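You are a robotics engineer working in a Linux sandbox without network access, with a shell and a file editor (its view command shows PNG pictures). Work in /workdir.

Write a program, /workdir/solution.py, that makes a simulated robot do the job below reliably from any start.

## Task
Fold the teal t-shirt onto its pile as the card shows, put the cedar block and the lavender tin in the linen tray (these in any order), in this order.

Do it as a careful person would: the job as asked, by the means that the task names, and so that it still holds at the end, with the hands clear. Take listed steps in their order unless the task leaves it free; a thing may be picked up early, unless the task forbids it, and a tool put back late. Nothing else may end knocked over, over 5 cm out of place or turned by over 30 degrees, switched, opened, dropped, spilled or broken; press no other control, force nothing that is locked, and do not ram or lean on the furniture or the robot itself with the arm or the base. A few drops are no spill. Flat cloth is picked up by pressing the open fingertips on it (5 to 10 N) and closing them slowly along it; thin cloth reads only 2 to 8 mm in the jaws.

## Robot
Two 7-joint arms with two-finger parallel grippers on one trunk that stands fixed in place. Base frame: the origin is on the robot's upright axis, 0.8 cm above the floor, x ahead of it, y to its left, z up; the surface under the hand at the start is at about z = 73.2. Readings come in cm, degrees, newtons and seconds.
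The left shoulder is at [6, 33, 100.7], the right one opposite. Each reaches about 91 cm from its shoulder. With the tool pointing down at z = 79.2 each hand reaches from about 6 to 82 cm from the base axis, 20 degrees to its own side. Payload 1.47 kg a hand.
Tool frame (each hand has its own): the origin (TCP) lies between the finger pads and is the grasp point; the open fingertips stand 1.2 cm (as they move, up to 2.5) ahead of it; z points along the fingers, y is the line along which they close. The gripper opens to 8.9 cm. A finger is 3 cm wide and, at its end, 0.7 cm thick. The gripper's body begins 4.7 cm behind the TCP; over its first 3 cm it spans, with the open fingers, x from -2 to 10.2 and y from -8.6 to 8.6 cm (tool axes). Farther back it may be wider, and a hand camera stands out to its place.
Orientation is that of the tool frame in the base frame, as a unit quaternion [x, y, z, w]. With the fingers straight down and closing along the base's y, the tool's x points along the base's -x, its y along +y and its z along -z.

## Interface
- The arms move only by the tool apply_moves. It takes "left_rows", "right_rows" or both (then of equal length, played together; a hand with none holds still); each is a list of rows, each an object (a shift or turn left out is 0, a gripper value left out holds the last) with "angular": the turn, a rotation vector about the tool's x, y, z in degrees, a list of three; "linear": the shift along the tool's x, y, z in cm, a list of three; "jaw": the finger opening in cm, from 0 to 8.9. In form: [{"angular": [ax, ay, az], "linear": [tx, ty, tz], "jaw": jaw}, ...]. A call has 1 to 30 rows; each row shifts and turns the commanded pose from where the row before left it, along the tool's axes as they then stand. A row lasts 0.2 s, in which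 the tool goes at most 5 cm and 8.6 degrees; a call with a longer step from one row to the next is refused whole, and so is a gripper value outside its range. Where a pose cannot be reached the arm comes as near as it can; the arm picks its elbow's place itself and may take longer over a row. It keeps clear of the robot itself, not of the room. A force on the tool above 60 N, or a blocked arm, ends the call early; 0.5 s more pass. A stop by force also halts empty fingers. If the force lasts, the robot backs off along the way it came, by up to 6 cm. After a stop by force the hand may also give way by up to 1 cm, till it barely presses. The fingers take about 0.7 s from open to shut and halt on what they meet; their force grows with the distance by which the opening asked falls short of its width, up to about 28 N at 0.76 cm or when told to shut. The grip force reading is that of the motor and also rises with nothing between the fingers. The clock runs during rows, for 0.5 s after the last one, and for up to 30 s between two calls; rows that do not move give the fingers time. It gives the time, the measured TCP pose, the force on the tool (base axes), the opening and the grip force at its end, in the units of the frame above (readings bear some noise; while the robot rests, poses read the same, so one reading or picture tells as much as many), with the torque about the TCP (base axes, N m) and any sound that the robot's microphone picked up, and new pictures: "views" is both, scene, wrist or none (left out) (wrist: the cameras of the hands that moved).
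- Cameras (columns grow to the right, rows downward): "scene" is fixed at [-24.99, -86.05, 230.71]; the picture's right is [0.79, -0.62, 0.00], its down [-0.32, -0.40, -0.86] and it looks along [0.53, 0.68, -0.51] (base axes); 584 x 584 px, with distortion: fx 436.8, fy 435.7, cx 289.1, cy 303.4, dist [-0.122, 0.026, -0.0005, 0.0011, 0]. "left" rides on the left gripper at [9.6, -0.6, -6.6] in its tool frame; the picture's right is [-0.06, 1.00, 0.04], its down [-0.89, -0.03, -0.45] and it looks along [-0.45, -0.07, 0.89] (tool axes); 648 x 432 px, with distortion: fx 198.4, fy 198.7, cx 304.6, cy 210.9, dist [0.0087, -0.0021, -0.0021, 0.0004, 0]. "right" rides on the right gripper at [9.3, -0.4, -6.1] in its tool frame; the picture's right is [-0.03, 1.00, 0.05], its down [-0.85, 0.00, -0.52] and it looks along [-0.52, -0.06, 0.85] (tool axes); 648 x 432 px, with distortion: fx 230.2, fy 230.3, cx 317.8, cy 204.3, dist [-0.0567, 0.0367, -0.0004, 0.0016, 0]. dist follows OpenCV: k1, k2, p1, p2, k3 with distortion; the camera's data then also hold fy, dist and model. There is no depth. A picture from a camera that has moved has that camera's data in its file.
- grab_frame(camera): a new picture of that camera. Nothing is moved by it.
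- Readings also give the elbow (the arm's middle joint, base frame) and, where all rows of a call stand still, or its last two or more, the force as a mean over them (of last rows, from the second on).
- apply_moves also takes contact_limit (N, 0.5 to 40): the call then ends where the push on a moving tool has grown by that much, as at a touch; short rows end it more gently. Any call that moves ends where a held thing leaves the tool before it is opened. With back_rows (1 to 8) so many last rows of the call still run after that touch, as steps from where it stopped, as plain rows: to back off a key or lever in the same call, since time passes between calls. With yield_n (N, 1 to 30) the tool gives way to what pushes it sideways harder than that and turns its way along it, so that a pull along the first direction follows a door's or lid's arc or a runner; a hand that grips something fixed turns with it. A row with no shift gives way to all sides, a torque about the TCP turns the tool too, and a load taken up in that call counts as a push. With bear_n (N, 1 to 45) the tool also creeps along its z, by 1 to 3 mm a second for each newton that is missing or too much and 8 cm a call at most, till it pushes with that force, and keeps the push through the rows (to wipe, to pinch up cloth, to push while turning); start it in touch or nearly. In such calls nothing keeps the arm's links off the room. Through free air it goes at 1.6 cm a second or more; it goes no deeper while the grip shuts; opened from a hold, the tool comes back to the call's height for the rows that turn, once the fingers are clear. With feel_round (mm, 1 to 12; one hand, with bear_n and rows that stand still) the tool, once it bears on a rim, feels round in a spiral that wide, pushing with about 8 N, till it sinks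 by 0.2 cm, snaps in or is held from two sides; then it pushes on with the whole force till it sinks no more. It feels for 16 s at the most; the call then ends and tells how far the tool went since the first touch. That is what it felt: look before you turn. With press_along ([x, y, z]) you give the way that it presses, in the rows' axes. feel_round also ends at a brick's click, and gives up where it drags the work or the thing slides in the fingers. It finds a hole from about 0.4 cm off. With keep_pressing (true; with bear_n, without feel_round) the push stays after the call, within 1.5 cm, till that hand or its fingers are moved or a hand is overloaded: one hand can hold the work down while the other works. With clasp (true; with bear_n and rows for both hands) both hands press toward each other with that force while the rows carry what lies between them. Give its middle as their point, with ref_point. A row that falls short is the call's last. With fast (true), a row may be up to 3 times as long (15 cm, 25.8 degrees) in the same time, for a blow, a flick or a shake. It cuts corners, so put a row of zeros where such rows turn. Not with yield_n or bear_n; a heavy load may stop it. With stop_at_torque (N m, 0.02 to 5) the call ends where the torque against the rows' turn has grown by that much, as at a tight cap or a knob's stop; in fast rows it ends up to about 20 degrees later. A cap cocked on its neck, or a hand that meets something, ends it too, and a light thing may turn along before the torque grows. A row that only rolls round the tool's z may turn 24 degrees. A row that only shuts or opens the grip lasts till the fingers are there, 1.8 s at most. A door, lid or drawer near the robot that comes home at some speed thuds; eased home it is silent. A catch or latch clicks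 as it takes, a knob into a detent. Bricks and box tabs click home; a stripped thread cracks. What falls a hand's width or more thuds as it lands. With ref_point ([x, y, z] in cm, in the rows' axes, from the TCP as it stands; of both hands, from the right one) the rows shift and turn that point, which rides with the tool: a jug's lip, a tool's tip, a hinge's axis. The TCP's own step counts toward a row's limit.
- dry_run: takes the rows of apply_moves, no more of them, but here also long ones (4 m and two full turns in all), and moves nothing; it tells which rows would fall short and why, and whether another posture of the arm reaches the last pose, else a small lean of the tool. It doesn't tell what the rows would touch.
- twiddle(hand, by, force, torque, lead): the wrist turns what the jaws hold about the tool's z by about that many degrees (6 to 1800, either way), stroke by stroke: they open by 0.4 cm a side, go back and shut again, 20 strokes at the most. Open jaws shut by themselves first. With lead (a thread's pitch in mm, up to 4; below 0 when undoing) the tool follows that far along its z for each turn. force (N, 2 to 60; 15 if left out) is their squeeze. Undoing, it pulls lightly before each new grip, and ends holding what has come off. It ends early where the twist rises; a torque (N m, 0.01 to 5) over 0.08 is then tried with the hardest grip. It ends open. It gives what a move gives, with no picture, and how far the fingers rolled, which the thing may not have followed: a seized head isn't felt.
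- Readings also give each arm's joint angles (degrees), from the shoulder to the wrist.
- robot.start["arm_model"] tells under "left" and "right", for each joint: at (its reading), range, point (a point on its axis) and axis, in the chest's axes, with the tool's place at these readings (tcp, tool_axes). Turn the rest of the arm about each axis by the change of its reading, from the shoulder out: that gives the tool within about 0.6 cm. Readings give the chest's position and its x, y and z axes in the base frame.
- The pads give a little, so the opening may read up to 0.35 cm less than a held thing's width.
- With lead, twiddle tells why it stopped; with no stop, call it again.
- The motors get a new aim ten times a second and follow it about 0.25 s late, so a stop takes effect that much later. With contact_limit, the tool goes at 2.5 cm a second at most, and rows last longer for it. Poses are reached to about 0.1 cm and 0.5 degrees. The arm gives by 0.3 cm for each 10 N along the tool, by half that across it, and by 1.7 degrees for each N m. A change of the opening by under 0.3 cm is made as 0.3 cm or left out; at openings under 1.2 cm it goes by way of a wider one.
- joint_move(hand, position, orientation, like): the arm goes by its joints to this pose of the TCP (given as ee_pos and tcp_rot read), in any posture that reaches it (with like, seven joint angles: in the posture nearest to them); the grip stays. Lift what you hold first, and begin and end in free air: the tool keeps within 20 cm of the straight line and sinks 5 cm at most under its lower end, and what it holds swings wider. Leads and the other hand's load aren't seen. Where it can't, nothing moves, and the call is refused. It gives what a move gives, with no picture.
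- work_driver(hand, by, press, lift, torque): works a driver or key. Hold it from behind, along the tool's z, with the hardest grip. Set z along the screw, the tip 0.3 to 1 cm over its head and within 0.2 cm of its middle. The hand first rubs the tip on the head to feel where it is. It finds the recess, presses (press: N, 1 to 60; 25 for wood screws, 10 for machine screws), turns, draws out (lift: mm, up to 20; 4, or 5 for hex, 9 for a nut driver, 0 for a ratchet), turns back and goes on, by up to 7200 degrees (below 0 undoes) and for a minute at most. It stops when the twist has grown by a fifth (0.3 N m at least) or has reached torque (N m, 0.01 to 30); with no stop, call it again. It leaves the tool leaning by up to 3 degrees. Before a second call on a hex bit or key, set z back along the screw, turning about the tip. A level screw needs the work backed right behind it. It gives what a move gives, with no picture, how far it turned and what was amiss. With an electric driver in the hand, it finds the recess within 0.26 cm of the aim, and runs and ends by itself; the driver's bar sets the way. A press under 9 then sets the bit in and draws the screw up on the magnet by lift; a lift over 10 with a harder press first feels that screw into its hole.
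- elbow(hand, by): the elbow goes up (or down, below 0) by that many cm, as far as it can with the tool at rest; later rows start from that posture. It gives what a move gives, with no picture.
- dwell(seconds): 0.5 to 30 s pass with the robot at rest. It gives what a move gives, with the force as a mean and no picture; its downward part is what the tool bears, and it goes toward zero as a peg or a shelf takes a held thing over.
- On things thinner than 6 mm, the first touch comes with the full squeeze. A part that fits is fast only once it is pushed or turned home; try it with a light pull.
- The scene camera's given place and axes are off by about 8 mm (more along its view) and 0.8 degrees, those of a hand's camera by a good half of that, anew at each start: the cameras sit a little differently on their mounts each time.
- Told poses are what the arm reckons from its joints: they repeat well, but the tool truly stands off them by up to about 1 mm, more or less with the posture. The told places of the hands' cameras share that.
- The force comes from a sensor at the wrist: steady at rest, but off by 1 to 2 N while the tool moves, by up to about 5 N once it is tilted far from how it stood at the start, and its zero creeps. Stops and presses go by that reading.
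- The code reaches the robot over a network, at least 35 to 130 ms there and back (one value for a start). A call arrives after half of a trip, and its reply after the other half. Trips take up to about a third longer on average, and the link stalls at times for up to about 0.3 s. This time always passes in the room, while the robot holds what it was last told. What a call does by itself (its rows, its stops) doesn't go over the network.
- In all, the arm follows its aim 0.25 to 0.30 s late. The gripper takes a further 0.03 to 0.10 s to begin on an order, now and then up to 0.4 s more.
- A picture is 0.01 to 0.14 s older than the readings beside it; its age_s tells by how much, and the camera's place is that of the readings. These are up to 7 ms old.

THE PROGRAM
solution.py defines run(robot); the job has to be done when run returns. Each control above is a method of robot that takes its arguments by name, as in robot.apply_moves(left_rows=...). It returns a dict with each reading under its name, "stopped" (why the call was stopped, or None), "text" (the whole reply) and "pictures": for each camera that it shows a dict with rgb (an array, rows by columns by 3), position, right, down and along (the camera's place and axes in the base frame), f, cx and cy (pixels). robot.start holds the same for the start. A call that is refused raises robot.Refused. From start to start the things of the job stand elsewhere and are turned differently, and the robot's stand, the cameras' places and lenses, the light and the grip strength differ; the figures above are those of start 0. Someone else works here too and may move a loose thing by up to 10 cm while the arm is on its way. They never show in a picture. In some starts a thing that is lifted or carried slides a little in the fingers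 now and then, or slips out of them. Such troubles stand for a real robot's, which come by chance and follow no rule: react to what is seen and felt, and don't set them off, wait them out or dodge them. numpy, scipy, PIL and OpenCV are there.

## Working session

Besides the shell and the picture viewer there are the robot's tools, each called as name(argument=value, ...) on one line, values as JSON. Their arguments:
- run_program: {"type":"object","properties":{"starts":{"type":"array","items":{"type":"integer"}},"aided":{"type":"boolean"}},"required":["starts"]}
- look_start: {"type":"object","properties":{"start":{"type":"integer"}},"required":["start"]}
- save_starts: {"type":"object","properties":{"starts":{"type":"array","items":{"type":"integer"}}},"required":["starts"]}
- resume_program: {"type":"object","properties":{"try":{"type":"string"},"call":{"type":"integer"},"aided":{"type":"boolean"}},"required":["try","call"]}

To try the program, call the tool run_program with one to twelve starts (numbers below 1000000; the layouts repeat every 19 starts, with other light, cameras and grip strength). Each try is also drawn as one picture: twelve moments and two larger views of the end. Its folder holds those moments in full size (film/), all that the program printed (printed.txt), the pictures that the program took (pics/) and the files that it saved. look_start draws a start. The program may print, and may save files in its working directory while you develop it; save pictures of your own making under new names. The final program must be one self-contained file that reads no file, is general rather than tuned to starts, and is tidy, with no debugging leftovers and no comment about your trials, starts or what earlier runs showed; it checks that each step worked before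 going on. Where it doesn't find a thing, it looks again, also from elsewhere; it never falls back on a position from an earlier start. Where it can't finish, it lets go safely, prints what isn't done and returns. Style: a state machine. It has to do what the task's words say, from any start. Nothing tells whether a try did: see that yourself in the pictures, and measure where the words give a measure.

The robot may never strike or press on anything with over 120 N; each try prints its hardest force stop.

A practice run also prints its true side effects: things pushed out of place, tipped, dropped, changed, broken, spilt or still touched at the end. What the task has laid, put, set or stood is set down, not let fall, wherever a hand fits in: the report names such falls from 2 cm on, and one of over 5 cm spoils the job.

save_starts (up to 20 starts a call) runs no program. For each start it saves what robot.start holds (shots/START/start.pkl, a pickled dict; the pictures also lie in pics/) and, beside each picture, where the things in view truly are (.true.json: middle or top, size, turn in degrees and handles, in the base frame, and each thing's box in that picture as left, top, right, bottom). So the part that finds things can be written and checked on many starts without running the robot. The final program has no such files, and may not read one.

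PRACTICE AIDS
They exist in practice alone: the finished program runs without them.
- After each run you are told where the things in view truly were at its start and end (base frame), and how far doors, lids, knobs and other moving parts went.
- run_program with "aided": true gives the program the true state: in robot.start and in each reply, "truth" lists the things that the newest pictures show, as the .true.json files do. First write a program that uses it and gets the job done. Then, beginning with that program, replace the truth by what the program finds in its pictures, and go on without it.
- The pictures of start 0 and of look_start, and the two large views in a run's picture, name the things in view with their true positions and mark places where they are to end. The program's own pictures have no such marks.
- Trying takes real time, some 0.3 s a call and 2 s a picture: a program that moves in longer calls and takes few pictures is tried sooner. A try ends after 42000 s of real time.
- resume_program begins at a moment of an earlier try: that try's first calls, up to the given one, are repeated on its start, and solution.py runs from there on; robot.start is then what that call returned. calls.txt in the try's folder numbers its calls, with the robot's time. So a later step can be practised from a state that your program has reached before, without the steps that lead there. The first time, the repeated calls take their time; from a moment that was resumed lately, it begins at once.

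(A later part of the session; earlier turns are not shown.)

```bash
cd /workdir; cat src/d_job.py
```

```text
# ---------------------------------------------------------------- the job

Grip = namedtuple("Grip", "place axes out")   # out: the way to the cloth's edge, where the moving finger starts
BITE = 2.7
HEM_BITE = 1.8
HEM_INSET = 2.2
EDGE_BITE = 3.5
LAY_ROLL = 45
EDGE = -90
FORCE = None  #D
SKEW = 20
ARC = 0.85
POSTURES = (35, 20), (52, 20), (60, 35)
PULL = 12
END_LEAN = 0
HEM_TILT = 15
HEM_WIDEN = 0.2
TURN_JAW = 8.0
HEM_AHEAD = 2.5
HEM_CORNER = np.array([0.0, 13.3]), unit([-1, 1])     # a point of the outline and the way out there
CUFF = np.array([26.3, 21.0]), unit([0.2, 1])
CUFF_HOLD = np.array([25.7, 19.3])
HEM_HOLD = np.array([1.2, 11.6])
HANG_AHEAD = 37.0           # how far from the table's edge the hanging shirt is let down
NEAR_FOLD = 3.0             # and how far from it the first crease lies
HALF_WIDTH = 7.5
SLACK = 0.4                 # what a crease's round takes from the width
FOLDED_LENGTH = 18.0


def grip_axes(hand, tip, closing, least=0, skew=0):
    """Axes within reach at which the fingers close along this bearing, give or take the skew, or as nearly as can be."""
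    easy = outward(hand, tip) - 10 * SIDE[hand]
    off = wrap(closing + 90 - easy, 180)
    off -= np.clip(off, -skew, skew)
    for share in np.linspace(1, 0, 11):
        axes = reaching(hand, tip, easy + off * share, least)
        if stretch(hand, tip, axes) < FULL_STRETCH - 1.5:
            break
    return axes


def finger_toward(axes, way):
    """The level direction of the finger that lies this way; zero if neither does."""
    share = axes[:2, 1] @ unit(way)
    return axes[:2, 1] * np.sign(share) * (abs(share) > 0.4)


def mirrored(point, line):
    along = unit(line[1] - line[0])
    return 2 * (line[0] + along * ((point - line[0]) @ along)) - point


class Job:
    def __init__(self, robot):
        self.robot, self.arms = robot, Arms(robot)
        self.errors = dict.fromkeys(HANDS, np.zeros(6))
        self.casts = dict.fromkeys(HANDS, np.ones(3))
        self.z = ROUGH_TABLE_Z
        self.work = self.table = self.pile = self.tray = None

    # ------------------------------------------------------------ looking

    def spot(self, ahead, left, height):
        """A place over the free part of the table, measured from the middle of its near edge."""
        return at(self.work.world([ahead, left]), self.z + height)

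    def view(self, hand):
        return View(self.robot.grab_frame(camera=hand)["pictures"][hand], self.errors[hand], self.casts[hand])

    def look(self, goals, hands=None):
        self.arms.move(Leg(goals), Leg({}))
        return [self.view(hand) for hand in hands or goals]

    def parked(self, hand):
        return camera_at([52, self.work.origin[1] / 2 + 40 * SIDE[hand], self.z + 36])

    def unwind(self, hand):
        """Brings an arm back to its roomy posture if its joints have wound up."""
        if np.abs(self.arms.joints(hand)[[0, 2, 4]]).max() > 70:
            self.arms.swing(hand, self.parked(hand))

    def look_at_cloth(self):
        tips = {hand: self.arms.tip(hand) for hand in HANDS}
        self.arms.move(Leg({hand: Goal(at(tip[:2] + [0, 8 * SIDE[hand]], self.z + 15))
                            for hand, tip in tips.items() if tip[2] < self.z + 15} or {"left": Goal()}))
        for hand in HANDS:
            self.unwind(hand)
        views = self.look({hand: camera_at(self.spot(11, 14 * SIDE[hand], 43), self.work.yaw, 38) for hand in HANDS})
        keep('cloth', (views, self.work, self.z, self.arms.reply.get('truth')))  #D
        return Cloth(views, self.table, self.z + 0.3)

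    def touch(self, hand, place, z):
        """The height of the surface at this place, which is at about z."""
        axes = reaching(hand, at(place, z), outward(hand, place) / 2)
        self.arms.move(Leg({hand: Goal(at(place, z + 12), axes, 2.0)}), Leg({hand: Goal(at(place, z + 2.5))}))
        if not self.arms.move(Leg({hand: Goal(at(place, z - 3))}, step=0.25), contact_limit=3):
            raise Hitch("no surface was felt")
        self.arms.move(Leg({hand: Goal()}, rows=5), bear_n=2, press_along=(axes.T @ -UP).tolist())
        height = self.arms.tip(hand)[2]
        self.arms.move(Leg({hand: Goal(at(place, z + 12))}))
        return height

    # ------------------------------------------------------------ handling cloth

    def approach(self, grips, opening=4.0, thick=0.6):
        """The legs that bring the open fingers down on the cloth."""
        starts = {hand: at(grip.place + finger_toward(grip.axes, grip.out) * (opening - 0.4) / 2, self.z + thick)
                  for hand, grip in grips.items()}
        return [Leg({hand: Goal(starts[hand] + 6 * UP, grips[hand].axes, opening) for hand in grips}),
                Leg({hand: Goal(starts[hand]) for hand in grips}, rows=3)]

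    def pinch(self, grips, opening=4.0, thick=0.6):
        """Presses the open fingertips on the cloth and shuts them; tells whether each hand then holds cloth."""
        self.arms.move(*self.approach(grips, opening, thick))
        down = unit(sum(grip.axes.T @ -UP for grip in grips.values()))
        shut = {hand: Goal(at(grip.place, self.arms.tip(hand)[2]) + 0.01, None, 0.0) for hand, grip in grips.items()}
        self.arms.move(Leg({}, rows=2), Leg(shut, rows=5, ramp=True), bear_n=6, press_along=down.tolist())
        return self.holding(grips)

    def holding(self, hands):
        return all(0.06 < self.arms.gap(hand) < 2.5 for hand in hands)

    def carry(self, hands, *legs, **options):
        self.arms.move(*legs, **options)
        if not self.holding(hands):
            raise Hitch("the cloth is not in the fingers")

    def letting_go(self, ends, tips, opening=3.0, sweep=2.0):
        """The legs that open the fingers toward the cloth's edge, stroke the pinched bit out that way and lift."""
        opened, swept, lifted = {}, {}, {}
        for hand, end in ends.items():
            tip = tips[hand] + at(finger_toward(end.axes, end.out), 0) * (opening - 0.4) / 2
            opened[hand] = Goal(tip + 0.05 * UP, None, opening)
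            swept[hand] = Goal(tip + at(unit(end.out) * sweep, 0.3))
            lifted[hand] = Goal(tip + at(unit(end.out) * sweep * 1.25, 6))
        return [Leg(opened, rows=3, ramp=True), Leg(swept, rows=2), Leg(lifted)]

    def let_go(self, ways, opening=3.0, sweep=2.0):
        ends = {hand: Grip(None, self.arms.axes(hand), way) for hand, way in ways.items()}
        self.arms.move(*self.letting_go(ends, {hand: self.arms.tip(hand) for hand in ways}, opening, sweep))

    def carried(self, hand, tip, least=30):
        return Goal(tip, reaching(hand, tip, outward(hand, tip) - 10 * SIDE[hand], least, 80))

    def both(self, ahead, left, height, span, yaw=0.0):
        """Goals for the two hands that hold the cloth between them, across a heading."""
        goals = {}
        for hand in HANDS:
            way = SIDE[hand] * heading(yaw + 90)
            tip = self.spot(*(np.array([ahead, left]) + way * span / 2), height)
            goals[hand] = self.carried(hand, tip, 30 - 25 * way[0])
        return goals

    def tip_grip(self, hand, cloth, tip, bite=BITE, least=0):
        out = cloth.way_out(tip)
        place = tip - bite * out
        return Grip(place, grip_axes(hand, at(place, self.z), bearing(out), least), out)

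    def arc(self, grips, ends, rest):
        """The legs that carry pinched cloth over to the end grips, at this height over the table."""
        count = max(8, int(max(length(ends[hand].place - grips[hand].place) for hand in grips) / 2.5))
        legs = []
        for angle in np.linspace(0, np.pi, count + 1)[1:]:
            share, goals = (1 - np.cos(angle)) / 2, {}
            for hand, grip in grips.items():
                way = ends[hand].place - grip.place
                height = 0.5 + (rest - 0.5) * share + ARC * length(way) / 2 * np.sin(angle)
                goals[hand] = Goal(at(grip.place + way * share, self.z + height),
                                   blend(grip.axes, ends[hand].axes, share), 0.0)
            legs.append(Leg(goals))
        return legs

    # ------------------------------------------------------------ states

    def survey(self):
        """Calibrates the cameras and finds the table, the pile, the tray and the free room."""
        shots = []
        for index, (x, y, height, yaw, tilt) in enumerate(((58, 25, 34, -65, 35), (62, 30, 34, 45, 5),
                                                           (45, 22, 36, 0, 62), (54, 22, 48, 0, 34))):
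            goals = {hand: camera_at([x, y * SIDE[hand], self.z + height], yaw * SIDE[hand], tilt) for hand in HANDS}
            if index == 0:
                for hand in HANDS:
                    self.arms.swing(hand, camera_at([54, 25 * SIDE[hand], self.z + 42]))
            self.arms.move(Leg(goals), Leg({}, rows=2), views="wrist")
            shots += [(hand, self.arms.reply["pictures"][hand]) for hand in HANDS]
        self.errors = mount_errors(shots)
        self.casts = {hand: colour_cast(picture) for hand, picture in shots[-2:]}
        views = [View(picture, self.errors[hand], self.casts[hand]) for hand, picture in shots[::-1]]
        print('errors', {h: e.round(2).tolist() for h, e in self.errors.items()})  #D
        keep('survey', (shots, views, self.robot.start.get('truth', []) + self.arms.reply.get('truth', [])))  #D
        edge = find_table_edge(views[:2], self.z)
        table = Patch(edge, (0, 42), (-70, 65), 4)
        bare = table.depth(np.all([is_wood(view.top(table, self.z)) for view in views[:2]], axis=0))
        room = np.minimum(bare, 6) - 0.05 * np.linalg.norm(edge.local(table.places) - [12, 0], axis=-1)
        place = table.places[np.unravel_index(np.argmax(room), table.shape)]
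        hand = "left" if place[1] > 0 else "right"
        self.arms.move(Leg({OTHER[hand]: camera_at([52, -40 * SIDE[hand], self.z + 36])}))
        self.z = self.touch(hand, place, self.z)
        edge = find_table_edge(views[:2], self.z)
        pile = find_pile(views[0], table, self.z + 4.4, edge.yaw)
        above, = self.look({"right": camera_at(at(pile.frame.origin + edge.ahead, self.z + 32), edge.yaw),
                            "left": camera_at([52, 40, self.z + 36])}, ["right"])
        self.pile = find_pile(above, Patch.around(pile.frame.origin, 15, 8), self.z + 4.4, edge.yaw)
        self.tray = find_tray(above, self.z, self.pile.frame.origin, edge.yaw)
        keep('pile', (above, self.z, edge))  #D
        right = edge.local(self.tray.frame.origin)[1] + self.tray.size[1] / 2 + 1
        allowed = edge.local(table.places)[..., 1] > right
        tin = next(filter(None, (find_tin(view, table, self.z, allowed) for view in views)), None)
        left = edge.local(tin.frame.origin)[1] - 3 if tin else right + 50
        room = np.clip(left - right - 17, 25, 31)
        self.work = Frame(edge.world([0, np.clip(edge.local([55, 0])[1], right + min(room, 26.5), right + room)]), edge.yaw)
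        self.table = Patch(self.work, (-5, 48), (-52, 60), 5)
        print('z', round(self.z, 2), 'work', self.work.origin, self.work.yaw, 'free', round(left - right, 1), 'pile', self.pile.frame.origin, self.pile.frame.yaw, self.pile.size)  #D
        return self.inspect

    def inspect(self):
        """Sees how the shirt lies and chooses what brings it nearer to lying spread, face down, hem near."""
        self.cloth = cloth = self.look_at_cloth()
        self.lie = None
        if cloth.area < 0.45 * SHIRT_AREA:
            return self.untangle
        lie, misfit = fit_lie(cloth, folded=False)
        flat = misfit < 0.4
        print('flat misfit', round(misfit, 2), 'max', np.abs(lie.gaps(cloth)).max().round(1), 'at', self.work.local(lie.frame.origin), round(wrap(lie.frame.yaw - self.work.yaw)))  #D
        if misfit > 0.9:
            lie, misfit = fit_lie(cloth, folded=True)
            print('folded misfit', round(misfit, 2), lie.values)  #D
            if misfit > 0.7:
                return self.untangle
        self.lie = lie
        neck = np.array([30.0, 0])
        self.face_down = None
        if lie.is_bare(neck):
            self.face_down = (neckline_strength(cloth, lie) < 0.05) == (lie.beyond(neck) < 0)
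            print('neck', round(neckline_strength(cloth, lie), 3), 'face down', self.face_down)  #D
        side = np.sign(lie.normal[1])
        crease = -lie.beyond(np.array([(0, 0), (33.0, 0)]))
        print('crease', crease, 'max', np.abs(lie.gaps(cloth)).max().round(1))  #D
        if misfit < 0.4 and abs(wrap(lie.frame.yaw - self.work.yaw - 90 * side)) < 15 and np.abs(crease - HALF_WIDTH).max() < 2.0:
            return self.fold_far_side
        return self.spread if self.free_sides() else self.untangle

    def free_sides(self):
        return [side for side in (1, -1) if all(self.is_free(mark[0] * [1, side]) for mark in (CUFF, HEM_CORNER))]

    def is_barred(self, places):
        """Whether the tray or the table's edge is too near these places to pinch there."""
        ahead = self.work.local(places)[..., 0]
        return np.all(np.abs(self.tray.frame.local(places)) < self.tray.size / 2 + 4, axis=-1) | (ahead < 1.5)

    def is_free(self, point):
        """Whether this point of the outline is on the cloth's rim, with no other layer on or under it."""
        bare = self.lie.is_bare(point) or abs(self.lie.beyond(point)) < 2.5
        return bare and abs(self.cloth.depth(self.lie.place(point))) < 2.5

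    def untangle(self):
        """Hangs the shirt from its lowest tip by turns, till two far tips are in the hands, and lays it out."""
        cloth = self.cloth
        holder = "left" if self.work.local(cloth.middle)[1] > 0 else "right"
        rim = cloth.rim[::4]
        merit = cloth.pointedness(rim) - 0.03 * np.maximum(np.linalg.norm(rim - shoulder(holder)[:2], axis=1) - 70, 0)
        for point in [mark[0] * [1, side] for mark in (CUFF, HEM_CORNER) for side in (1, -1)]:
            if self.lie and self.is_free(point):
                merit += np.linalg.norm(rim - self.lie.place(point), axis=1) < 3
        grip = self.tip_grip(holder, cloth, rim[np.argmax(merit - 5 * self.is_barred(rim))], least=20)
        self.arms.move(Leg({OTHER[holder]: self.parked(OTHER[holder]),
                            holder: Goal(at(grip.place, self.z + 14), grip.axes, 5.0)}))
        self.pinch({holder: grip}, opening=5.0, thick=1.2)
        self.carry([holder], Leg({holder: self.carried(holder, self.arms.tip(holder) + 9 * UP)}),
                   Leg({holder: self.carried(holder, self.spot(20, self.work.local(grip.place)[1], 38))}))
        for round_ in range(4):
            free, side = OTHER[holder], SIDE[holder]
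            self.carry([holder],
                       Leg({holder: self.carried(holder, self.spot(17, -13 * side, 46)), free: self.parked(free)}),
                       Leg({}, rows=2),
                       Leg({holder: self.carried(holder, self.spot(19, 18 * side, 16))}),
                       Leg({holder: self.carried(holder, self.spot(21, 30 * side, 14))}, step=3.5))
< truncated lines 279-283 >
...oth.rim[side * self.work.local(cloth.rim)[:, 1] < 24][::2]
            tip = rim[np.argmax(np.linalg.norm(rim - self.spot(21, 45 * side, 0)[:2], axis=1) + 12 * cloth.pointedness(rim))]
            print('trail', self.work.local(tip), round(length(tip - self.arms.tip(holder)[:2]), 1))  #D
            if not self.pinch({free: self.tip_grip(free, cloth, tip)}, thick=0.8):
                self.let_go({free: np.zeros(2)})
                continue
            self.carry(HANDS, Leg({free: Goal(self.arms.tip(free) + 4 * UP)}), Leg(self.both(14, 0, 32, 26)))
            if round_ > 0:
                self.carry(HANDS, Leg(self.both(14, 0, 32, 44)), contact_limit=3)
                span = length(self.arms.tip("left") - self.arms.tip("right"))
                print('span', round(span, 1))  #D
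                if span > 36 or round_ == 3:
                    span -= 3
                    self.carry(HANDS, Leg(self.both(2, 1, 32, span)), Leg(self.both(2, 1, 25, span), rows=2),
                               Leg(self.both(31, 1, 1.2, span), step=3.5))
                    self.let_go({hand: SIDE[hand] * self.work.left for hand in HANDS}, sweep=0)
                    return self.inspect
            self.arms.move(Leg({holder: Goal(self.arms.tip(holder) + 0.1 * UP, None, 5.0)}, rows=2))
            holder = free
        raise Hitch("no two far tips were found")

    def side_spots(self, side):
        """Where to pinch the cuff and the hem's corner on this side of the shirt, each with the way to the edge."""
        spots = []
        for (corner, normal), held in ((CUFF, CUFF_HOLD), (HEM_CORNER, HEM_HOLD)):
            rim, *near = self.lie.place(np.array([corner, corner + 0.1 * normal, corner + [0, 0.1],
                                                  corner + 0.1 * (held - corner)]) * [1, side])
            pointing, out, inward = (np.array(near) - rim) * 10
            spots.append((self.cloth.corner(rim, pointing) + inward, out))
        return spots

    def pair_axes(self, spots, tilt, skew):
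        """Grips for both hands at these spots; where they are one behind the other, the nearer hand tilts away."""
        grips = {}
        for hand, (place, out) in spots.items():
            behind = unit(spots[OTHER[hand]][0] - place)[0] > 0.7
            grips[hand] = Grip(place, grip_axes(hand, at(place, self.z), bearing(out), tilt * behind, skew), out)
        return grips

    def laying(self, grips, cuff_hand):
        """The legs that hang the shirt from one side and draw it flat toward the robot, and the grips at their end."""
        collar = SIDE[cuff_hand]
        across = grips["left"].place - grips["right"].place
        yaw = wrap(bearing(across) - 90 - self.work.yaw)
        shirt = Frame(self.work.world([NEAR_FOLD + HALF_WIDTH, -collar * 17.5]), self.work.yaw + 90 * collar)
        middle = self.work.local((grips["left"].place + grips["right"].place + self.cloth.middle) / 3)
        tracks, ends = {}, {}
        for hand, grip in grips.items():
            along, wide = CUFF_HOLD if hand == cuff_hand else HEM_HOLD
            ahead, left = self.work.local(shirt.world([along, collar * wide]))
            start = wrap(bearing(grip.axes[:, 1]) + 90 - self.work.yaw)
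            final = np.sign(start - yaw) * (90 - SKEW)
            drop, lift = wide + CUFF[0][1], 3.0 * (hand != cuff_hand)

            def goal(local, height, share=1.0):
                axes = aim(self.work.yaw + start + (final - start) * share, 20 * (final * SIDE[hand] < 0))
                return within_reach(hand, Goal(self.spot(*local, height), blend(grip.axes, axes, share), 0.0), EASY_STRETCH)

            def turning(centre, height, share):
                return goal(centre + SIDE[hand] * 12 * heading(90 + yaw * (1 - share)), height, share)

            tracks[hand] = [Goal(at(grip.place, self.z + 4), None, 0.0), turning(middle, drop - 16, 0.2),
                            turning(np.array([22, -4 * collar]), drop + lift, 0.7),
                            goal((HANG_AHEAD, left), drop + lift + 3), goal((HANG_AHEAD, left), drop + lift + 2)]
            for touching, place, slope in ((6, HANG_AHEAD, 84), (16, HANG_AHEAD - 13, 68), (26, NEAR_FOLD + 6, 45)):
                run, rise = (drop - touching) * heading(slope)
                tracks[hand].append(goal((place - run, left), rise))
            tracks[hand].append(goal((ahead, left), 0.8))
            ends[hand] = Grip(self.work.world([ahead, left]), tracks[hand][-1].axes, -self.work.ahead)
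        legs = [Leg(dict(zip(tracks, goals)), rows=2, step=4) for goals in zip(*tracks.values())]
        return legs, ends

    def spread(self):
        """Lifts the shirt by one side, spreads it across the table and folds that side in."""
        crease = self.work.world([(NEAR_FOLD - SLACK, 0), (NEAR_FOLD - SLACK, 1)])

        def choices():
            options = []
            for side in self.free_sides():
                for cuff_hand in HANDS:
                    spots = dict(zip((cuff_hand, OTHER[cuff_hand]), self.side_spots(side)))
                    yaw = abs(wrap(bearing(spots["left"][0] - spots["right"][0]) - 90 - self.work.yaw))
                    wrong_face = self.face_down is not None and self.face_down != (side == SIDE[cuff_hand])
                    cost = yaw + 100 * wrong_face + 40 * (SIDE[cuff_hand] * self.work.origin[1] > 0)
                    cost -= 1000 * ((side, cuff_hand) == FORCE)  #D
                    options += [(cost, cuff_hand, spots)] * (yaw < 120)
            for _, cuff_hand, spots in sorted(options, key=lambda option: option[0]):
                for tilt, skew in POSTURES:
                    grips = self.pair_axes(spots, tilt, skew)
                    legs, laid = self.laying(grips, cuff_hand)
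                    ends = {hand: Grip(mirrored(grip.place, crease), grip.axes, -grip.out) for hand, grip in laid.items()}
                    if self.arms.can_move(*self.approach(grips, 3.4), *legs, *self.arc(laid, ends, 1.0)):
                        print('spread', cuff_hand, round(_), tilt, skew)  #D
                        yield grips, legs, self.arc(laid, ends, 1.0)

        grips, legs, arc = self.first_way(choices())
        self.take(grips, 3.4)
        self.carry(HANDS, *legs[:5],
                   views="scene",  #D
                   )
        self.carry(HANDS, *legs[5:],
                   views="both",  #D
                   )
        self.carry(HANDS, *arc)
        self.let_go(dict.fromkeys(HANDS, self.work.ahead))
        return self.inspect

    @staticmethod
    def first_way(choices):
        for choice in choices:
            return choice
        raise Hitch("the arms find no way")

    def take(self, grips, opening, thick=0.6):
        if not self.pinch(grips, opening, thick):
            raise Hitch("a pinch took no cloth")

    def fold_far_side(self):
        """Folds the far side with its sleeve in, as far from the near crease as the pile is wide."""
        shirt = self.lie.frame
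        side = int(np.sign(shirt.left @ self.work.ahead))
        out = side * shirt.left
        near = np.array([self.cloth.edge(shirt.world([along, 0]), -out) for along in (4, 28)])
        print('near crease', shirt.local(near)[:, 1], self.work.local(near)[:, 0])  #D
        places = dict(zip(HANDS[::-side], (place for place, _ in self.side_spots(side))))
        crease = near + (2 * HALF_WIDTH + SLACK) * out
        grips = self.pair_axes({hand: (place, out) for hand, place in places.items()}, 0, SKEW)
        ends = self.pair_axes({hand: (mirrored(place, crease), -out) for hand, place in places.items()}, 0, SKEW)
        self.take(grips, 3.2)
        self.carry(HANDS, *self.arc(grips, ends, 1.3))
        self.let_go(dict.fromkeys(HANDS, -out))
        self.cloth = self.look_at_cloth()
        self.strip = self.cloth.strip(shirt.yaw)
        return self.turn_strip

    def turn_strip(self):
        """Presses both hands on the shirt and slides it round till its hem is nearest."""
        strip = self.strip
        angle = wrap(self.work.yaw - strip.yaw)
        goal = self.work.world([HEM_AHEAD, np.clip(self.work.local([55, 0])[1], -8, 8)])
        alongs = dict(zip(HANDS, (28, 4) if angle < 0 else (4, 28)))

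        def grips(share):
            frame = Frame(strip.origin + share * (goal - strip.origin), strip.yaw + share * angle)
            return {hand: Grip(frame.world([along, 0]), aim(frame.yaw + 0.15 * angle * (1 - share) - 20 * SIDE[hand] * share, 25),
                               np.zeros(2)) for hand, along in alongs.items()}

        self.arms.move(*self.approach(grips(0), TURN_JAW, 0.8))
        self.arms.move(Leg({}, rows=3), *[Leg({hand: Goal(at(grip.place, self.arms.tip(hand)[2]), grip.axes)
                                               for hand, grip in grips(share).items()}) for share in np.linspace(0, 1, 25)[1:]],
                       bear_n=3, press_along=(aim(0, 25).T @ -UP).tolist())
        self.arms.move(Leg({hand: Goal(at(self.arms.tip(hand), self.z + 6)) for hand in HANDS}))
        self.cloth = self.look_at_cloth()
        self.strip = self.cloth.strip(self.work.yaw)
        return self.fold_hem

    def fold_hem(self):
        """Draws the shirt nearer by the corners of its hem and lays the hem on the collar."""
        cloth, strip = self.cloth, self.strip
        whole = strip.local(cloth.rim)[:, 0].max()
        print('strip', np.ptp(strip.local(cloth.rim), axis=0), self.work.local(strip.origin), round(wrap(strip.yaw - self.work.yaw), 1))  #D
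        grips, drawn, ends = {}, {}, {}
        for hand, side in SIDE.items():
            wide = strip.local(cloth.edge(strip.world([3, 0]), side * strip.left))[1] - HEM_INSET * side
            place = cloth.edge(strip.world([5, wide]), -strip.ahead) + HEM_BITE * strip.ahead
            axes = aim(strip.yaw + 85 * side, -HEM_TILT)
            grips[hand] = Grip(place, axes, -strip.ahead)
            drawn[hand] = Grip(place - PULL * strip.ahead, axes, -strip.ahead)
            ends[hand] = Grip(strip.world([2 * (whole - FOLDED_LENGTH) - 1.3 - HEM_BITE - PULL, wide + HEM_WIDEN * side]),
                              leaning(axes, strip.yaw + 180, END_LEAN), strip.ahead)
        self.take(grips, HEM_BITE + 1.5, 1.0)
        self.carry(HANDS, Leg({hand: Goal(at(grip.place - strip.ahead, self.z + 1.2)) for hand, grip in grips.items()}),
                   Leg({hand: Goal(at(grip.place, self.z + 1.2)) for hand, grip in drawn.items()}, step=2.5), Leg({}),
                   *self.arc(drawn, ends, 2.0),
                   views="wrist",  #D
                   )
        self.let_go(dict.fromkeys(HANDS, strip.ahead))
        self.cloth = self.look_at_cloth()
        self.packet = Frame(self.cloth.middle, strip.yaw)
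        return self.stack

    def stack(self):
        """Takes the folded shirt by its near edge, turns it face up and lays it on the pile."""
        cloth, pile, hand = self.cloth, self.pile.frame, "right"
        rim = self.packet.local(cloth.rim)
        packet = Frame(self.packet.world((rim.min(axis=0) + rim.max(axis=0)) / 2), self.packet.yaw)
        edge = EDGE
        out = heading(packet.yaw + edge)
        held, loose = cloth.edge(packet.origin, out), cloth.edge(packet.origin, -out)
        width = length(held - loose)
        lay = Frame(pile.origin, pile.yaw - edge)
        print('packet', np.ptp(rim, axis=0), 'width', round(width, 1), 'edge at', self.work.local(held))  #D
        self.arms.move(Leg({OTHER[hand]: self.parked(OTHER[hand])}))

        def choices():
            turned = lay.yaw + 180 - bearing(out)
            for roll in (LAY_ROLL, LAY_ROLL - 15, LAY_ROLL - 30):
                for yaw in sorted((wrap(lay.yaw + 90), wrap(lay.yaw - 90)), key=lambda yaw: abs(yaw) + abs(wrap(yaw - turned))):
                    def over(along, height, lean):
                        axes = leaning(aim(yaw, 0), lay.yaw + 180, lean)
                        return Leg({hand: Goal(at(lay.world([along, 0]), self.pile.top + height), axes)}, step=2.5)

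                    grip = Grip(held - EDGE_BITE * out, aim(yaw - turned, 0), out)
                    hang = width - EDGE_BITE + 1
                    end = width / 2 - EDGE_BITE + 1
                    legs = [Leg({hand: Goal(at(grip.place - 1.0 * out, self.z + 6), None, 0.0)}, step=2.5),
                            Leg({hand: Goal(at(grip.place - 6.0 * out, self.z + hang + 2))}, step=2.5),
                            Leg({hand: Goal(at((2 * grip.place + pile.origin) / 3, self.pile.top + hang + 5),
                                            aim((yaw + wrap(yaw - turned)) / 2, 0))}),
                            over(-width / 2, hang + 5, 0), over(-width / 2, hang, 10), over(end - 5, hang - 4, 25),
                            over(end - 1, 4, roll), over(end, 1.8, roll)]
                    away = [over(end + 5.5, 2.8, roll), over(end + 5, 10, 15)]
                    if self.arms.can_move(*self.approach({hand: grip}), *legs, *away):
                        print('stack', roll, round(yaw))  #D
                        yield grip, legs, away

        grip, legs, away = self.first_way(choices())
        self.take({hand: grip}, EDGE_BITE + 1.8, 2.0)
        self.arms.move(*legs[:4], views='wrist'); legs = legs[4:]  #D
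        self.carry([hand], *legs,
                   views="wrist",  #D
                   )
        self.arms.move(Leg({hand: Goal(self.arms.tip(hand) + at(lay.ahead, 0.8), None, 3.5)}, rows=3, ramp=True), *away)
        views = self.look({"left": self.parked("left"), hand: camera_at(at(pile.world([-2, 0]), self.z + 32), pile.yaw)}, [hand])
        keep('final', (views, self.work, self.pile.top + 1.5, self.arms.reply.get('truth')))  #D
        self.truth()  #D
        self.arms.swing(hand, camera_at(at(pile.world([-22, 0]), self.z + 26), pile.yaw, 65)); self.look({hand: camera_at(at(pile.world([-22, 0]), self.z + 15), pile.yaw, 70), 'left': camera_at(self.spot(14, -4, 20), -80, 70)})  #D
        return None

    def recover(self):
        """Lays down what the hands hold in the middle of the free room and lifts them."""
        holders = [hand for hand in HANDS if self.arms.jaw[hand] == 0 and self.holding([hand])]
        for hand in HANDS:
            if hand not in holders[:1]:
                tip = self.arms.tip(hand)
                self.arms.move(Leg({hand: Goal(tip + 0.4 * UP, None, 4.0)}, rows=2))
                self.arms.move(Leg({hand: Goal(at(tip, max(tip[2], self.z + 12)))}))
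                self.arms.swing(hand, self.parked(hand))
        for hand in holders[:1]:
            tip = self.arms.tip(hand)
            if tip[2] > self.z + 2:
                self.arms.swing(hand, self.carried(hand, self.spot(20, 0, 42)))
                self.arms.move(Leg({hand: self.carried(hand, self.spot(20, -14 * SIDE[hand], 40))}),
                               Leg({hand: self.carried(hand, self.spot(20, 15 * SIDE[hand], 1.5))}))
            self.let_go({hand: np.zeros(2)})
        return self.inspect
```

```bash
cd /workdir; sed -n 276,286p src/d_job.py; cat src/b_eyes.py
```

```text
                       Leg({}, rows=2),
                       Leg({holder: self.carried(holder, self.spot(19, 18 * side, 16))}),
                       Leg({holder: self.carried(holder, self.spot(21, 30 * side, 14))}, step=3.5))
            self.unwind(free)
            views = self.look({free: camera_at(self.spot(11, -6 * side, 34), 15 * side, 36)})
            keep('trail', (views, self.work, self.z, self.arms.reply.get('truth')))  #D
            cloth = Cloth(views, self.table, self.z + 0.5)
            rim = cloth.rim[side * self.work.local(cloth.rim)[:, 1] < 24][::2]
            tip = rim[np.argmax(np.linalg.norm(rim - self.spot(21, 45 * side, 0)[:2], axis=1) + 12 * cloth.pointedness(rim))]
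            print('trail', self.work.local(tip), round(length(tip - self.arms.tip(holder)[:2]), 1))  #D
            if not self.pinch({free: self.tip_grip(free, cloth, tip)}, thick=0.8):
# ---------------------------------------------------------------- pictures

class Patch:
    """A rectangle of a frame, seen from above as an image whose top is ahead."""

    def __init__(self, frame, ahead, left, scale):
        self.frame, self.scale = frame, scale
        self.corner = np.array([ahead[1], left[1]], float)
        self.shape = (int((ahead[1] - ahead[0]) * scale), int((left[1] - left[0]) * scale))
        self.places = self.world(np.stack(np.meshgrid(np.arange(self.shape[1]), np.arange(self.shape[0])), -1))

    @classmethod
    def around(cls, place, radius, scale, yaw=0):
        return cls(Frame(place, yaw), (-radius, radius), (-radius, radius), scale)

    def world(self, pixels):
        return self.frame.world(self.corner - np.asarray(pixels, float)[..., ::-1] / self.scale)

    def pixels(self, world):
        return ((self.corner - self.frame.local(world)) * self.scale)[..., ::-1]

    def sample(self, image, world):
        pixels = self.pixels(world)
        values = ndimage.map_coordinates(np.asarray(image, np.float32), pixels.reshape(-1, 2).T[::-1], order=1)
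        return values.reshape(pixels.shape[:-1])

    def blobs(self, mask, least):
        """The connected parts of a mask of at least this area, largest first."""
        count, labels, stats, _ = cv2.connectedComponentsWithStats(mask.astype(np.uint8))
        order = sorted(range(1, count), key=lambda index: -stats[index, cv2.CC_STAT_AREA])
        return [labels == index for index in order if stats[index, cv2.CC_STAT_AREA] >= least * self.scale ** 2]

    def outline(self, mask):
        contours, _ = cv2.findContours(mask.astype(np.uint8), cv2.RETR_EXTERNAL, cv2.CHAIN_APPROX_NONE)
        return self.world(max(contours, key=cv2.contourArea)[:, 0])

    def depth(self, mask):
        """How far inside the mask each pixel lies; below zero outside it."""
        inside, outside = (cv2.distanceTransform(part.astype(np.uint8), cv2.DIST_L2, 5) for part in (mask, ~mask))
        return np.where(mask, inside - 0.5, 0.5 - outside) / self.scale


class View:
    """A picture with its camera's place, set right by the error (shift, turn) of that camera's mount."""

    def __init__(self, picture, error=np.zeros(6), white=np.ones(3)):
        told = np.array([picture["right"], picture["down"], picture["along"]], float).T
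        self.position = np.array(picture["position"], float) + told @ error[:3]
        self.axes = told @ Rotation.from_rotvec(error[3:], degrees=True).as_matrix()
        self.focal = np.array([picture["f"], picture.get("fy", picture["f"])], float)
        self.centre = np.array([picture["cx"], picture["cy"]], float)
        self.distortion = np.array(picture.get("dist", np.zeros(5)), float)
        self.rgb, self.white = np.asarray(picture["rgb"], np.uint8), white

    def project(self, points):
        local = (points - self.position) @ self.axes
        x, y = (local[..., axis] / np.maximum(local[..., 2], 1e-3) for axis in (0, 1))
        k1, k2, p1, p2, k3 = self.distortion
        r2 = x * x + y * y
        gain = 1 + r2 * (k1 + r2 * (k2 + r2 * k3))
        pixels = np.stack([x * gain + 2 * p1 * x * y + p2 * (r2 + 2 * x * x),
                           y * gain + p1 * (r2 + 2 * y * y) + 2 * p2 * x * y], -1) * self.focal + self.centre
        pixels[(r2 > 9) | (1 + r2 * (3 * k1 + r2 * (5 * k2 + 7 * r2 * k3)) < 0.1)] = -1e4
        return pixels

    def rays(self, pixels):
        """The directions of these pixels in the camera's own axes."""
        lens = np.array([[self.focal[0], 0, self.centre[0]], [0, self.focal[1], self.centre[1]], [0, 0, 1]])
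        flat = cv2.undistortPointsIter(np.array(pixels, float).reshape(-1, 1, 2), lens, self.distortion,
                                       None, None, (3, 40, 1e-6)).reshape(-1, 2)
        rays = np.column_stack([flat, np.ones(len(flat))])
        return rays / np.linalg.norm(rays, axis=1, keepdims=True)

    def top(self, patch, z):
        """The patch at this height in true colours; black where the picture does not show it."""
        pixels = self.project(np.dstack([patch.places, np.full(patch.shape, z)])).astype(np.float32)
        image = cv2.remap(self.rgb, pixels, None, cv2.INTER_CUBIC, borderMode=cv2.BORDER_REPLICATE)
        seen = np.all((pixels >= 0) & (pixels <= np.array(self.rgb.shape[1::-1]) - 1), axis=-1)
        levels = np.arange(256.0)[:, None, None]
        balance = levels / self.white ** (1 - (levels / 255) ** 10)      # what is overexposed stays so
        return cv2.LUT(image, balance.astype(np.float32)) * seen[..., None]


def colour_cast(picture):
    """A camera's colour cast, from the grey floor in the lower half of a picture."""
    rgb = cv2.blur(np.asarray(picture["rgb"], np.uint8), (7, 7))
    floor = rgb[len(rgb) // 2:].reshape(-1, 3).astype(float)
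    floor = floor[(floor.min(axis=1) > 50) & (floor.max(axis=1) < 245)]
    return np.median(floor / floor.mean(axis=1, keepdims=True), axis=0) if len(floor) else np.ones(3)


def mount_errors(shots):
    """The errors of the cameras' mounts at which the rays to the same spots in several pictures meet."""
    sift = cv2.SIFT_create(1500, contrastThreshold=0.015, enable_precise_upscale=True)
    features = []
    for _, picture in shots:
        view = View(picture)
        spots, marks = sift.detectAndCompute(cv2.cvtColor(view.rgb, cv2.COLOR_RGB2GRAY), None)
        features.append((view.rays([spot.pt for spot in spots]), marks))
    pairs = np.array([(i, j, *features[i][0][best.queryIdx], *features[j][0][best.trainIdx])
                      for i in range(len(shots)) for j in range(i)
                      for best, second in cv2.BFMatcher().knnMatch(features[i][1], features[j][1], 2)
                      if best.distance < 0.8 * second.distance])
    first, second = pairs[:, :2].astype(int).T

    def meeting(errors):
        """By how many pixels the rays of each pair miss each other, and how far off and how high they meet."""
        views = [View(picture, errors.reshape(2, 6)[HANDS.index(hand)]) for hand, picture in shots]
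        axes, origins = np.array([view.axes for view in views]), np.array([view.position for view in views])
        one = np.einsum("nij,nj->ni", axes[first], pairs[:, 2:5])
        two = np.einsum("nij,nj->ni", axes[second], pairs[:, 5:8])
        base, normal = origins[second] - origins[first], np.cross(one, two)
        miss = (base * normal).sum(1) / np.sqrt((np.cross(base, one) ** 2 + np.cross(base, two) ** 2).sum(1))
        distance = (np.cross(base, two) * normal).sum(1) / ((normal ** 2).sum(1) + 1e-9)
        return 230 * miss, distance, origins[first, 2] + one[:, 2] * distance

    errors = np.zeros(12)
    for limit, scale in ((12, 2), (1.5, 0.3)):
        miss, distance, height = meeting(errors)
        sound = (np.abs(miss) < limit) & (distance > 15) & (height > -15)
        weight = np.where(height[sound] > ROUGH_TABLE_Z - 10, 1.0, 0.3)
        errors = least_squares(lambda trial: np.concatenate([meeting(trial)[0][sound] * weight, 0.8 * trial]),
                               errors, loss="soft_l1", f_scale=scale, max_nfev=15).x
    return dict(zip(HANDS, errors.reshape(2, 6)))


# ---------------------------------------------------------------- finding things

def coloured(image, hue, spread, saturation):
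    hsv = cv2.cvtColor(cv2.GaussianBlur(image, (0, 0), 1.0), cv2.COLOR_RGB2HSV)
    return (np.abs(wrap(hsv[..., 0] - hue)) < spread) & (hsv[..., 1] > saturation) & (hsv[..., 2] > 25)


def is_teal(image):
    return coloured(image, 178, 37, 0.22)


def is_wood(image):
    return coloured(image, 45, 45, 0.13) & (image[..., 0] > 90)


def is_pink(image):
    return coloured(image, 345, 35, 0.09)


def is_lavender(image):
    return coloured(image, 275, 35, 0.15)


def box_of(points):
    """The frame (long side ahead) and the size of the least rectangle round these points."""
    centre, size, yaw = cv2.minAreaRect(np.asarray(points, np.float32))
    return Frame(centre, yaw if size[0] >= size[1] else yaw + 90), np.sort(size)[::-1]


def strongest_step(patch, image, origin, yaw, offsets, half_length):
    """Among straight lines across this heading, the offset and size of the greatest rise of the image."""
    grid = np.stack(np.meshgrid(offsets, np.linspace(-half_length, half_length, 40), indexing="ij"), -1)
    frame = Frame(origin, yaw)
    rise = patch.sample(image, frame.world(grid + [0.25, 0])) - patch.sample(image, frame.world(grid - [0.25, 0]))
    steps = np.sort(rise, axis=1)[:, 6:-6].mean(axis=1)
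    return float(offsets[np.argmax(steps)]), float(steps.max())


def find_table_edge(views, z):
    """A frame on the table's near edge that heads across the table."""
    patch = Patch(Frame((0, 0), 0), (25, 75), (-40, 40), 4)
    tops = [view.top(patch, z) for view in views]
    warmth = cv2.GaussianBlur(sum((top[..., 0] - top[..., 2]) / (top[..., 0] + 30) for top in tops), (0, 0), 1.5)
    yaw, (offset, _) = max(((yaw, strongest_step(patch, warmth, (0, 0), yaw, np.arange(35, 65, 0.25), 28))
                            for yaw in np.arange(-20, 20.1, 0.5)), key=lambda found: found[1][1])
    return Frame(offset * heading(yaw), yaw)


Pile = namedtuple("Pile", "frame size top")       # the frame heads toward the collar
Tray = namedtuple("Tray", "frame size")           # its inside; the frame heads away from the robot
Thing = namedtuple("Thing", "frame size")         # the frame heads along the long side


def find_pile(view, patch, top, yaw):
    """The pile whose top is at this height; its collar is at the end that shows seams."""
    image = view.top(patch, top - 0.7)
    blobs = patch.blobs(ndimage.binary_opening(ndimage.binary_fill_holes(is_pink(image)), iterations=2), 150)
    blobs = [blob for blob in blobs if box_of(patch.outline(blob))[1][0] < 24]
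    if not blobs:
        return None
    mask = ndimage.binary_fill_holes(blobs[0])
    points = patch.places[mask][::7]
    middle = points.mean(axis=0)
    frame = max((Frame(middle, yaw + off) for off in np.arange(-30, 30.1, 0.5)),
                key=lambda trial: patch.sample(mask, trial.world(trial.local(points) * [1, -1])).sum())
    outline = frame.local(patch.outline(mask))
    frame = Frame(frame.world((outline.min(axis=0) + outline.max(axis=0)) / 2), frame.yaw)
    grey = cv2.GaussianBlur(image.mean(axis=2), (0, 0), 1.5)
    end = np.stack(np.meshgrid(np.arange(1.5, 6.5, 0.2), np.arange(-2.5, 2.6, 0.5)), -1)
    seams = [np.abs(np.diff(patch.sample(grey, frame.world(way * end)).mean(axis=0), 2)).sum() for way in (1, -1)]
    return Pile(Frame(frame.origin, frame.yaw + 180 * (seams[1] > 1.5 * seams[0])), np.ptp(outline, axis=0), top)


def find_tray(view, z, middle, yaw):
    """The tray round this place, by the step from its shaded inner walls to its bright rim."""
    patch = Patch.around(middle, 30, 8)
    brightness = np.log(view.top(patch, z + 2.2)[..., 1] + 20)
    reaches = (np.arange(9, 26, 0.1), np.arange(9, 16, 0.1)) * 2
    yaw, walls = max(((trial, np.array([strongest_step(patch, brightness, middle, trial + 90 * side, reach, 9)
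                                        for side, reach in enumerate(reaches)]))
                      for trial in yaw + np.arange(-15, 15.1, 1.0)), key=lambda found: found[1][:, 1].sum())
    far, left, near, right = walls[:, 0]
    centre = Frame(middle, yaw).world([(far - near) / 2, (left - right) / 2])
    return Tray(Frame(centre, yaw), np.array([far + near, left + right]))


def find_tin(view, patch, z, allowed):
    mask = ndimage.binary_fill_holes(is_lavender(view.top(patch, z + 1.4)) & allowed)
    for blob in patch.blobs(mask, 6):
        centre, radius = cv2.minEnclosingCircle(patch.outline(blob).astype(np.float32))
        if 1.8 < radius < 4.2:
            return Thing(Frame(centre, 0), np.full(2, 2 * radius))
    return None


def find_block(view, patch, z, allowed):
    """The block is the sharp-edged oblong that is redder than the wood round it."""
    top = view.top(patch, z + 1.4)
    smooth = cv2.GaussianBlur(top, (0, 0), 0.12 * patch.scale) + 10
    redness = np.log(smooth[..., 0] / smooth[..., 1]) - 0.3 * np.log(smooth[..., 1])
    warm = coloured(top, 25, 45, 0.1) & allowed
    if not warm.any():
        return None
    found, best = None, 0.03
    for level in np.median(redness[warm]) + np.arange(0.03, 0.5, 0.025):
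        mask = ndimage.binary_opening((redness > level) & warm, iterations=max(1, int(0.3 * patch.scale)))
        for blob in patch.blobs(mask, 8):
            frame, size = box_of(patch.outline(blob))
            filled = ndimage.binary_fill_holes(blob).sum() / patch.scale ** 2 / np.prod(size + 1 / patch.scale)
            if 4.5 < size[0] < 8.5 and 1.6 < size[1] < 5.2 and filled > 0.75:
                depth = patch.depth(blob)
                inner, outer = (depth > 0) & (depth < 0.5), (depth < 0) & (depth > -0.5)
                score = (np.median(redness[inner]) - np.percentile(redness[outer], 70)) * filled ** 3
                if score > best and warm[outer].mean() > 0.6:
                    found, best = Thing(frame, size), score
    return found
```

```bash
cd /workdir; cat src/c_shirt.py src/z_dev.py; cat dev/s.sh dev/lg.sh dev/build.sh
```

```text
# ---------------------------------------------------------------- the shirt

# The shirt's outline as (from the hem toward the collar, from its middle line).
HALF_OUTLINE = np.array([(0, 13.3), (20.5, 13.3), (19, 17), (26, 21.2), (27, 20.5), (32.1, 10.8), (34.1, 6),
                         (35.3, 4.6), (34.4, 1.8)])
OUTLINE = np.vstack([HALF_OUTLINE, HALF_OUTLINE[::-1] * [1, -1]])
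PATTERN = Patch(Frame((0, 0), 0), (-12, 48), (-34, 34), 4)
PATTERN_MASK = cv2.fillPoly(np.zeros(PATTERN.shape, np.uint8), [PATTERN.pixels(OUTLINE).round().astype(int)], 1) > 0
PATTERN_DEPTH = PATTERN.depth(PATTERN_MASK) - 0.125
PATTERN_RIM = PATTERN.outline(PATTERN_MASK)[::4]
PATTERN_MIDDLE = PATTERN.places[PATTERN_MASK].mean(axis=0)
SHIRT_AREA = cv2.contourArea(OUTLINE.astype(np.float32))


class Cloth:
    """The teal cloth as seen from above: what some view shows as teal and none as bare table."""

    def __init__(self, views, patch, z):
        tops = [view.top(patch, z) for view in views]
        mask = np.any([is_teal(top) for top in tops], axis=0) & ~np.any([is_wood(top) for top in tops], axis=0)
        blobs = patch.blobs(mask, 25)
        if not blobs:
            raise Hitch("the shirt is not in view")
        self.views, self.patch, self.z = views, patch, z
        self.mask = ndimage.binary_fill_holes(blobs[0])
        self.points = patch.places[self.mask]
        self.middle = self.points.mean(axis=0)
        self.area = len(self.points) / patch.scale ** 2
        self.rim = patch.outline(self.mask)
        self._depth = patch.depth(self.mask)

    def depth(self, places):
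        return self.patch.sample(self._depth + 20, places) - 20

    def corner(self, near, out, radius=3.5):
        """Of the cloth near a place, the point that lies farthest in this direction."""
        distance = np.linalg.norm(self.points - near, axis=1)
        close = self.points[distance < max(radius, distance.min() + 2)]
        return close[close @ out > (close @ out).max() - 0.25].mean(axis=0)

    def way_out(self, place, radius=5):
        """The direction in which the cloth points at this place of its rim."""
        points = self.points[::7]
        return unit(place - points[np.linalg.norm(points - place, axis=1) < radius].mean(axis=0))

    def pointedness(self, places):
        """How good a tip the rim makes at each of these places: sharp, but with enough cloth to pinch."""
        ring = 3 * np.array([heading(angle) for angle in range(0, 360, 10)])
        flesh = np.array([self.depth(place - 2.7 * self.way_out(place)) for place in places])
        return (self.depth(places[:, None] + ring) < 0).mean(axis=1) - 0.5 * (flesh < 0.6)

    def edge(self, inside, out):
        """Where the cloth ends on the way from a place inside it in this direction."""
        line = inside + np.arange(0, 45, 0.05)[:, None] * out
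        return line[np.argmax(self.depth(line) < 0)]

    def strip(self, yaw):
        """The frame at the hem of a shirt whose sides are folded in, and whose collar lies toward about this yaw."""
        along = (self.points - self.middle) @ heading(yaw)
        lower, upper = (self.points[half].mean(axis=0) for half in (along < along.min() / 2, along > along.max() / 2))
        return Frame(self.edge(lower, unit(lower - upper)), bearing(upper - lower))


def pattern_depth(points):
    return PATTERN.sample(PATTERN_DEPTH + 15, points) - 15


class Lie:
    """How the shirt lies: its frame (x, y, yaw) and the line (bearing, offset) beyond which it is folded over."""

    def __init__(self, values):
        self.values = np.array(values, float)
        self.frame = Frame(values[:2], values[2])
        self.normal, self.offset = heading(values[3]), values[4]

    def beyond(self, points):
        return (np.asarray(points) - PATTERN_MIDDLE) @ self.normal - self.offset

    def opposite(self, points):
        return points - 2 * self.beyond(points)[..., None] * self.normal

    def place(self, points):
        """Where these points of the pattern lie on the table."""
        return self.frame.world(points - 2 * np.maximum(self.beyond(points), 0)[..., None] * self.normal)

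    def depth(self, places):
        points = self.frame.local(places)
        return np.minimum(-self.beyond(points), np.maximum(pattern_depth(points), pattern_depth(self.opposite(points))))

    def by_larger_part(self):
        """The same lie, told so that the smaller part is the one that is folded over."""
        if self.offset >= 0:
            return self
        hem, collar = self.frame.world(self.opposite(np.array([(0.0, 0), (1, 0)])))
        return Lie((*hem, bearing(collar - hem), 180 - self.values[3], -self.offset))

    def is_bare(self, point):
        """Whether the fold leaves this point of the pattern clear of the other part."""
        return abs(self.beyond(point)) > 1.5 and pattern_depth(self.opposite(point)) < -2.0

    def gaps(self, cloth):
        """How far the cloth's rim is from this outline, and how far the pattern sticks out of the cloth."""
        return np.concatenate([self.depth(cloth.rim[::5]), np.minimum(cloth.depth(self.place(PATTERN_RIM)), 0)])


def fit_lie(cloth, folded):
    """The flat, or the once folded, lie that fits the cloth best, and the mean gap between their outlines."""
    folds = [(angle, offset) for angle in range(0, 360, 15) for offset in (1, 4, 8, 12)] if folded else [(0, 99)]
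    yaws = np.arange(0, 360, 12)
    rims = np.array([Frame(cloth.middle, yaw).local(cloth.rim[::12]) for yaw in yaws])
    grid = PATTERN.places[::6, ::6]
    guesses = []
    for fold in folds:
        lie = Lie((0, 0, 0, *fold))
        covered = grid[lie.depth(grid) > 0]
        middle = covered.mean(axis=0)
        misfits = np.abs(lie.depth(rims + middle)).mean(axis=1) + abs(len(covered) * 2.25 - cloth.area) / 200
        guesses += [(misfits[i], (*(cloth.middle - Frame((0, 0), yaws[i]).world(middle)), yaws[i], *fold))
                    for i in np.argsort(misfits)[:2]]

    def gaps(values):
        return Lie(values).gaps(cloth)

    def slopes(values):
        return np.column_stack([(gaps(values + step) - gaps(values - step)) / 0.4 for step in 0.2 * np.eye(5)])

    best = min((least_squares(gaps, values, slopes, loss="cauchy", f_scale=0.8, x_scale=[1, 1, 3, 3, 1], max_nfev=12)
                for _, values in sorted(guesses)[:8]), key=lambda fit: fit.cost)
    return Lie(best.x).by_larger_part(), float(np.abs(best.fun).mean())


def neckline_strength(cloth, lie):
    """How plainly the deep seam of the front's neckline shows."""
    angles = np.radians(np.linspace(-52, 52, 27))
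    spokes = np.column_stack([-np.cos(angles), np.sin(angles)])
    shifts = np.stack(np.meshgrid(np.arange(-1.6, 1.3, 0.1), np.arange(-1.5, 1.6, 0.25)), -1).reshape(-1, 1, 2)
    patch = Patch.around(lie.place(np.array([31.0, 0])), 10, 10)
    strengths = []
    for view in cloth.views:
        shade = cv2.GaussianBlur(np.log(view.top(patch, cloth.z).mean(axis=2) + 10), (0, 0), 1.0)
        for radius in (4.6, 5.4, 6.4):
            inner, seam, outer = (patch.sample(shade, lie.place([29 + radius, 0] + shifts + (radius + off) * spokes))
                                  for off in (-0.55, 0, 0.55))
            strengths.append(np.percentile(np.minimum(inner, outer) - seam, 35, axis=1).max())
    return float(max(strengths))


VAR = {11: {}, 30: dict(EDGE_BITE=2.5, PULL=15, END_LEAN=20, TURN_JAW=2.0), 49: dict(EDGE=180, EDGE_BITE=2.5, ARC=.75),
       68: dict(EDGE=180, EDGE_BITE=4, HEM_BITE=1.4), 87: dict(EDGE_BITE=4.5, LAY_ROLL=55, HEM_INSET=3),
       106: dict(EDGE=90, EDGE_BITE=3, HEM_WIDEN=.6, END_LEAN=20, PULL=15), 125: dict(EDGE_BITE=3, LAY_ROLL=25, FORCE=(-1, 'right'))}.get(START, {})
class Dev(Job):
    def truth(self):
        for t in self.robot.dry_run(left_rows=[{}]).get('truth', []):
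            if 'teal' in t['name']:
                print('  TRUE top', round(t['top_z'] - self.z, 1), t['lies_open'])
                if length(np.array(t['centre'][:2]) - self.pile.frame.origin) < 8: print('  TRUE corners', self.pile.frame.local(np.array(t['corners'])).round(1).tolist(), 'neck', self.pile.frame.local(t['neck']))
    def look_at_cloth(self):
        cloth = Job.look_at_cloth(self); self.truth()
        return cloth

def run(robot):
    import traceback
    globals().update(VAR)
    j = Dev(robot); state = j.survey; n = 0
    try:
        while state and n < 40 and j.arms.reply['time_s'] < 240:
            print('STATE', state.__name__, 't', j.arms.reply['time_s']); n += 1
            try:
                state = state()
            except Hitch as e:
                print('HITCH', e); state = j.recover
    except Exception as e:
        print('CRASH', traceback.format_exc(-3))
    print(' ' * 2500)
V=1 python3 /workdir/dev/s1.py "$@" 2>&1 | sed 's/strip \[[^c]*//; s/the arm would meet the other arm//; s/  */ /g' | tr -d '\n' | sed 's/ t [0-9]*/\n/g' | cut -c1-260
r=$(printf %03d $1); shift; for d in $(for s in "$@"; do ls -d /workdir/runs/${r}_start$s; done); do echo; echo "== ${d##*start}"; grep -v '^  [a-z_]* n\|^ *$\|^errors\|^z \|STATE inspect\|STATE survey\|keep . \(survey\|pile\)\|trail' $d/printed.txt | sed 's/^STATE \([a-z_]*\).*/>\1/; s/^  keep \([0-9]*\).*/#\1/; s/out of reach, approached as far as the arm can//; s/  */ /g' | cut -c1-200 | tr '\n' ' '; done
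cd /workdir/src; cat [a-z]_*.py > ../solution.py; python3 -m py_compile ../solution.py
```

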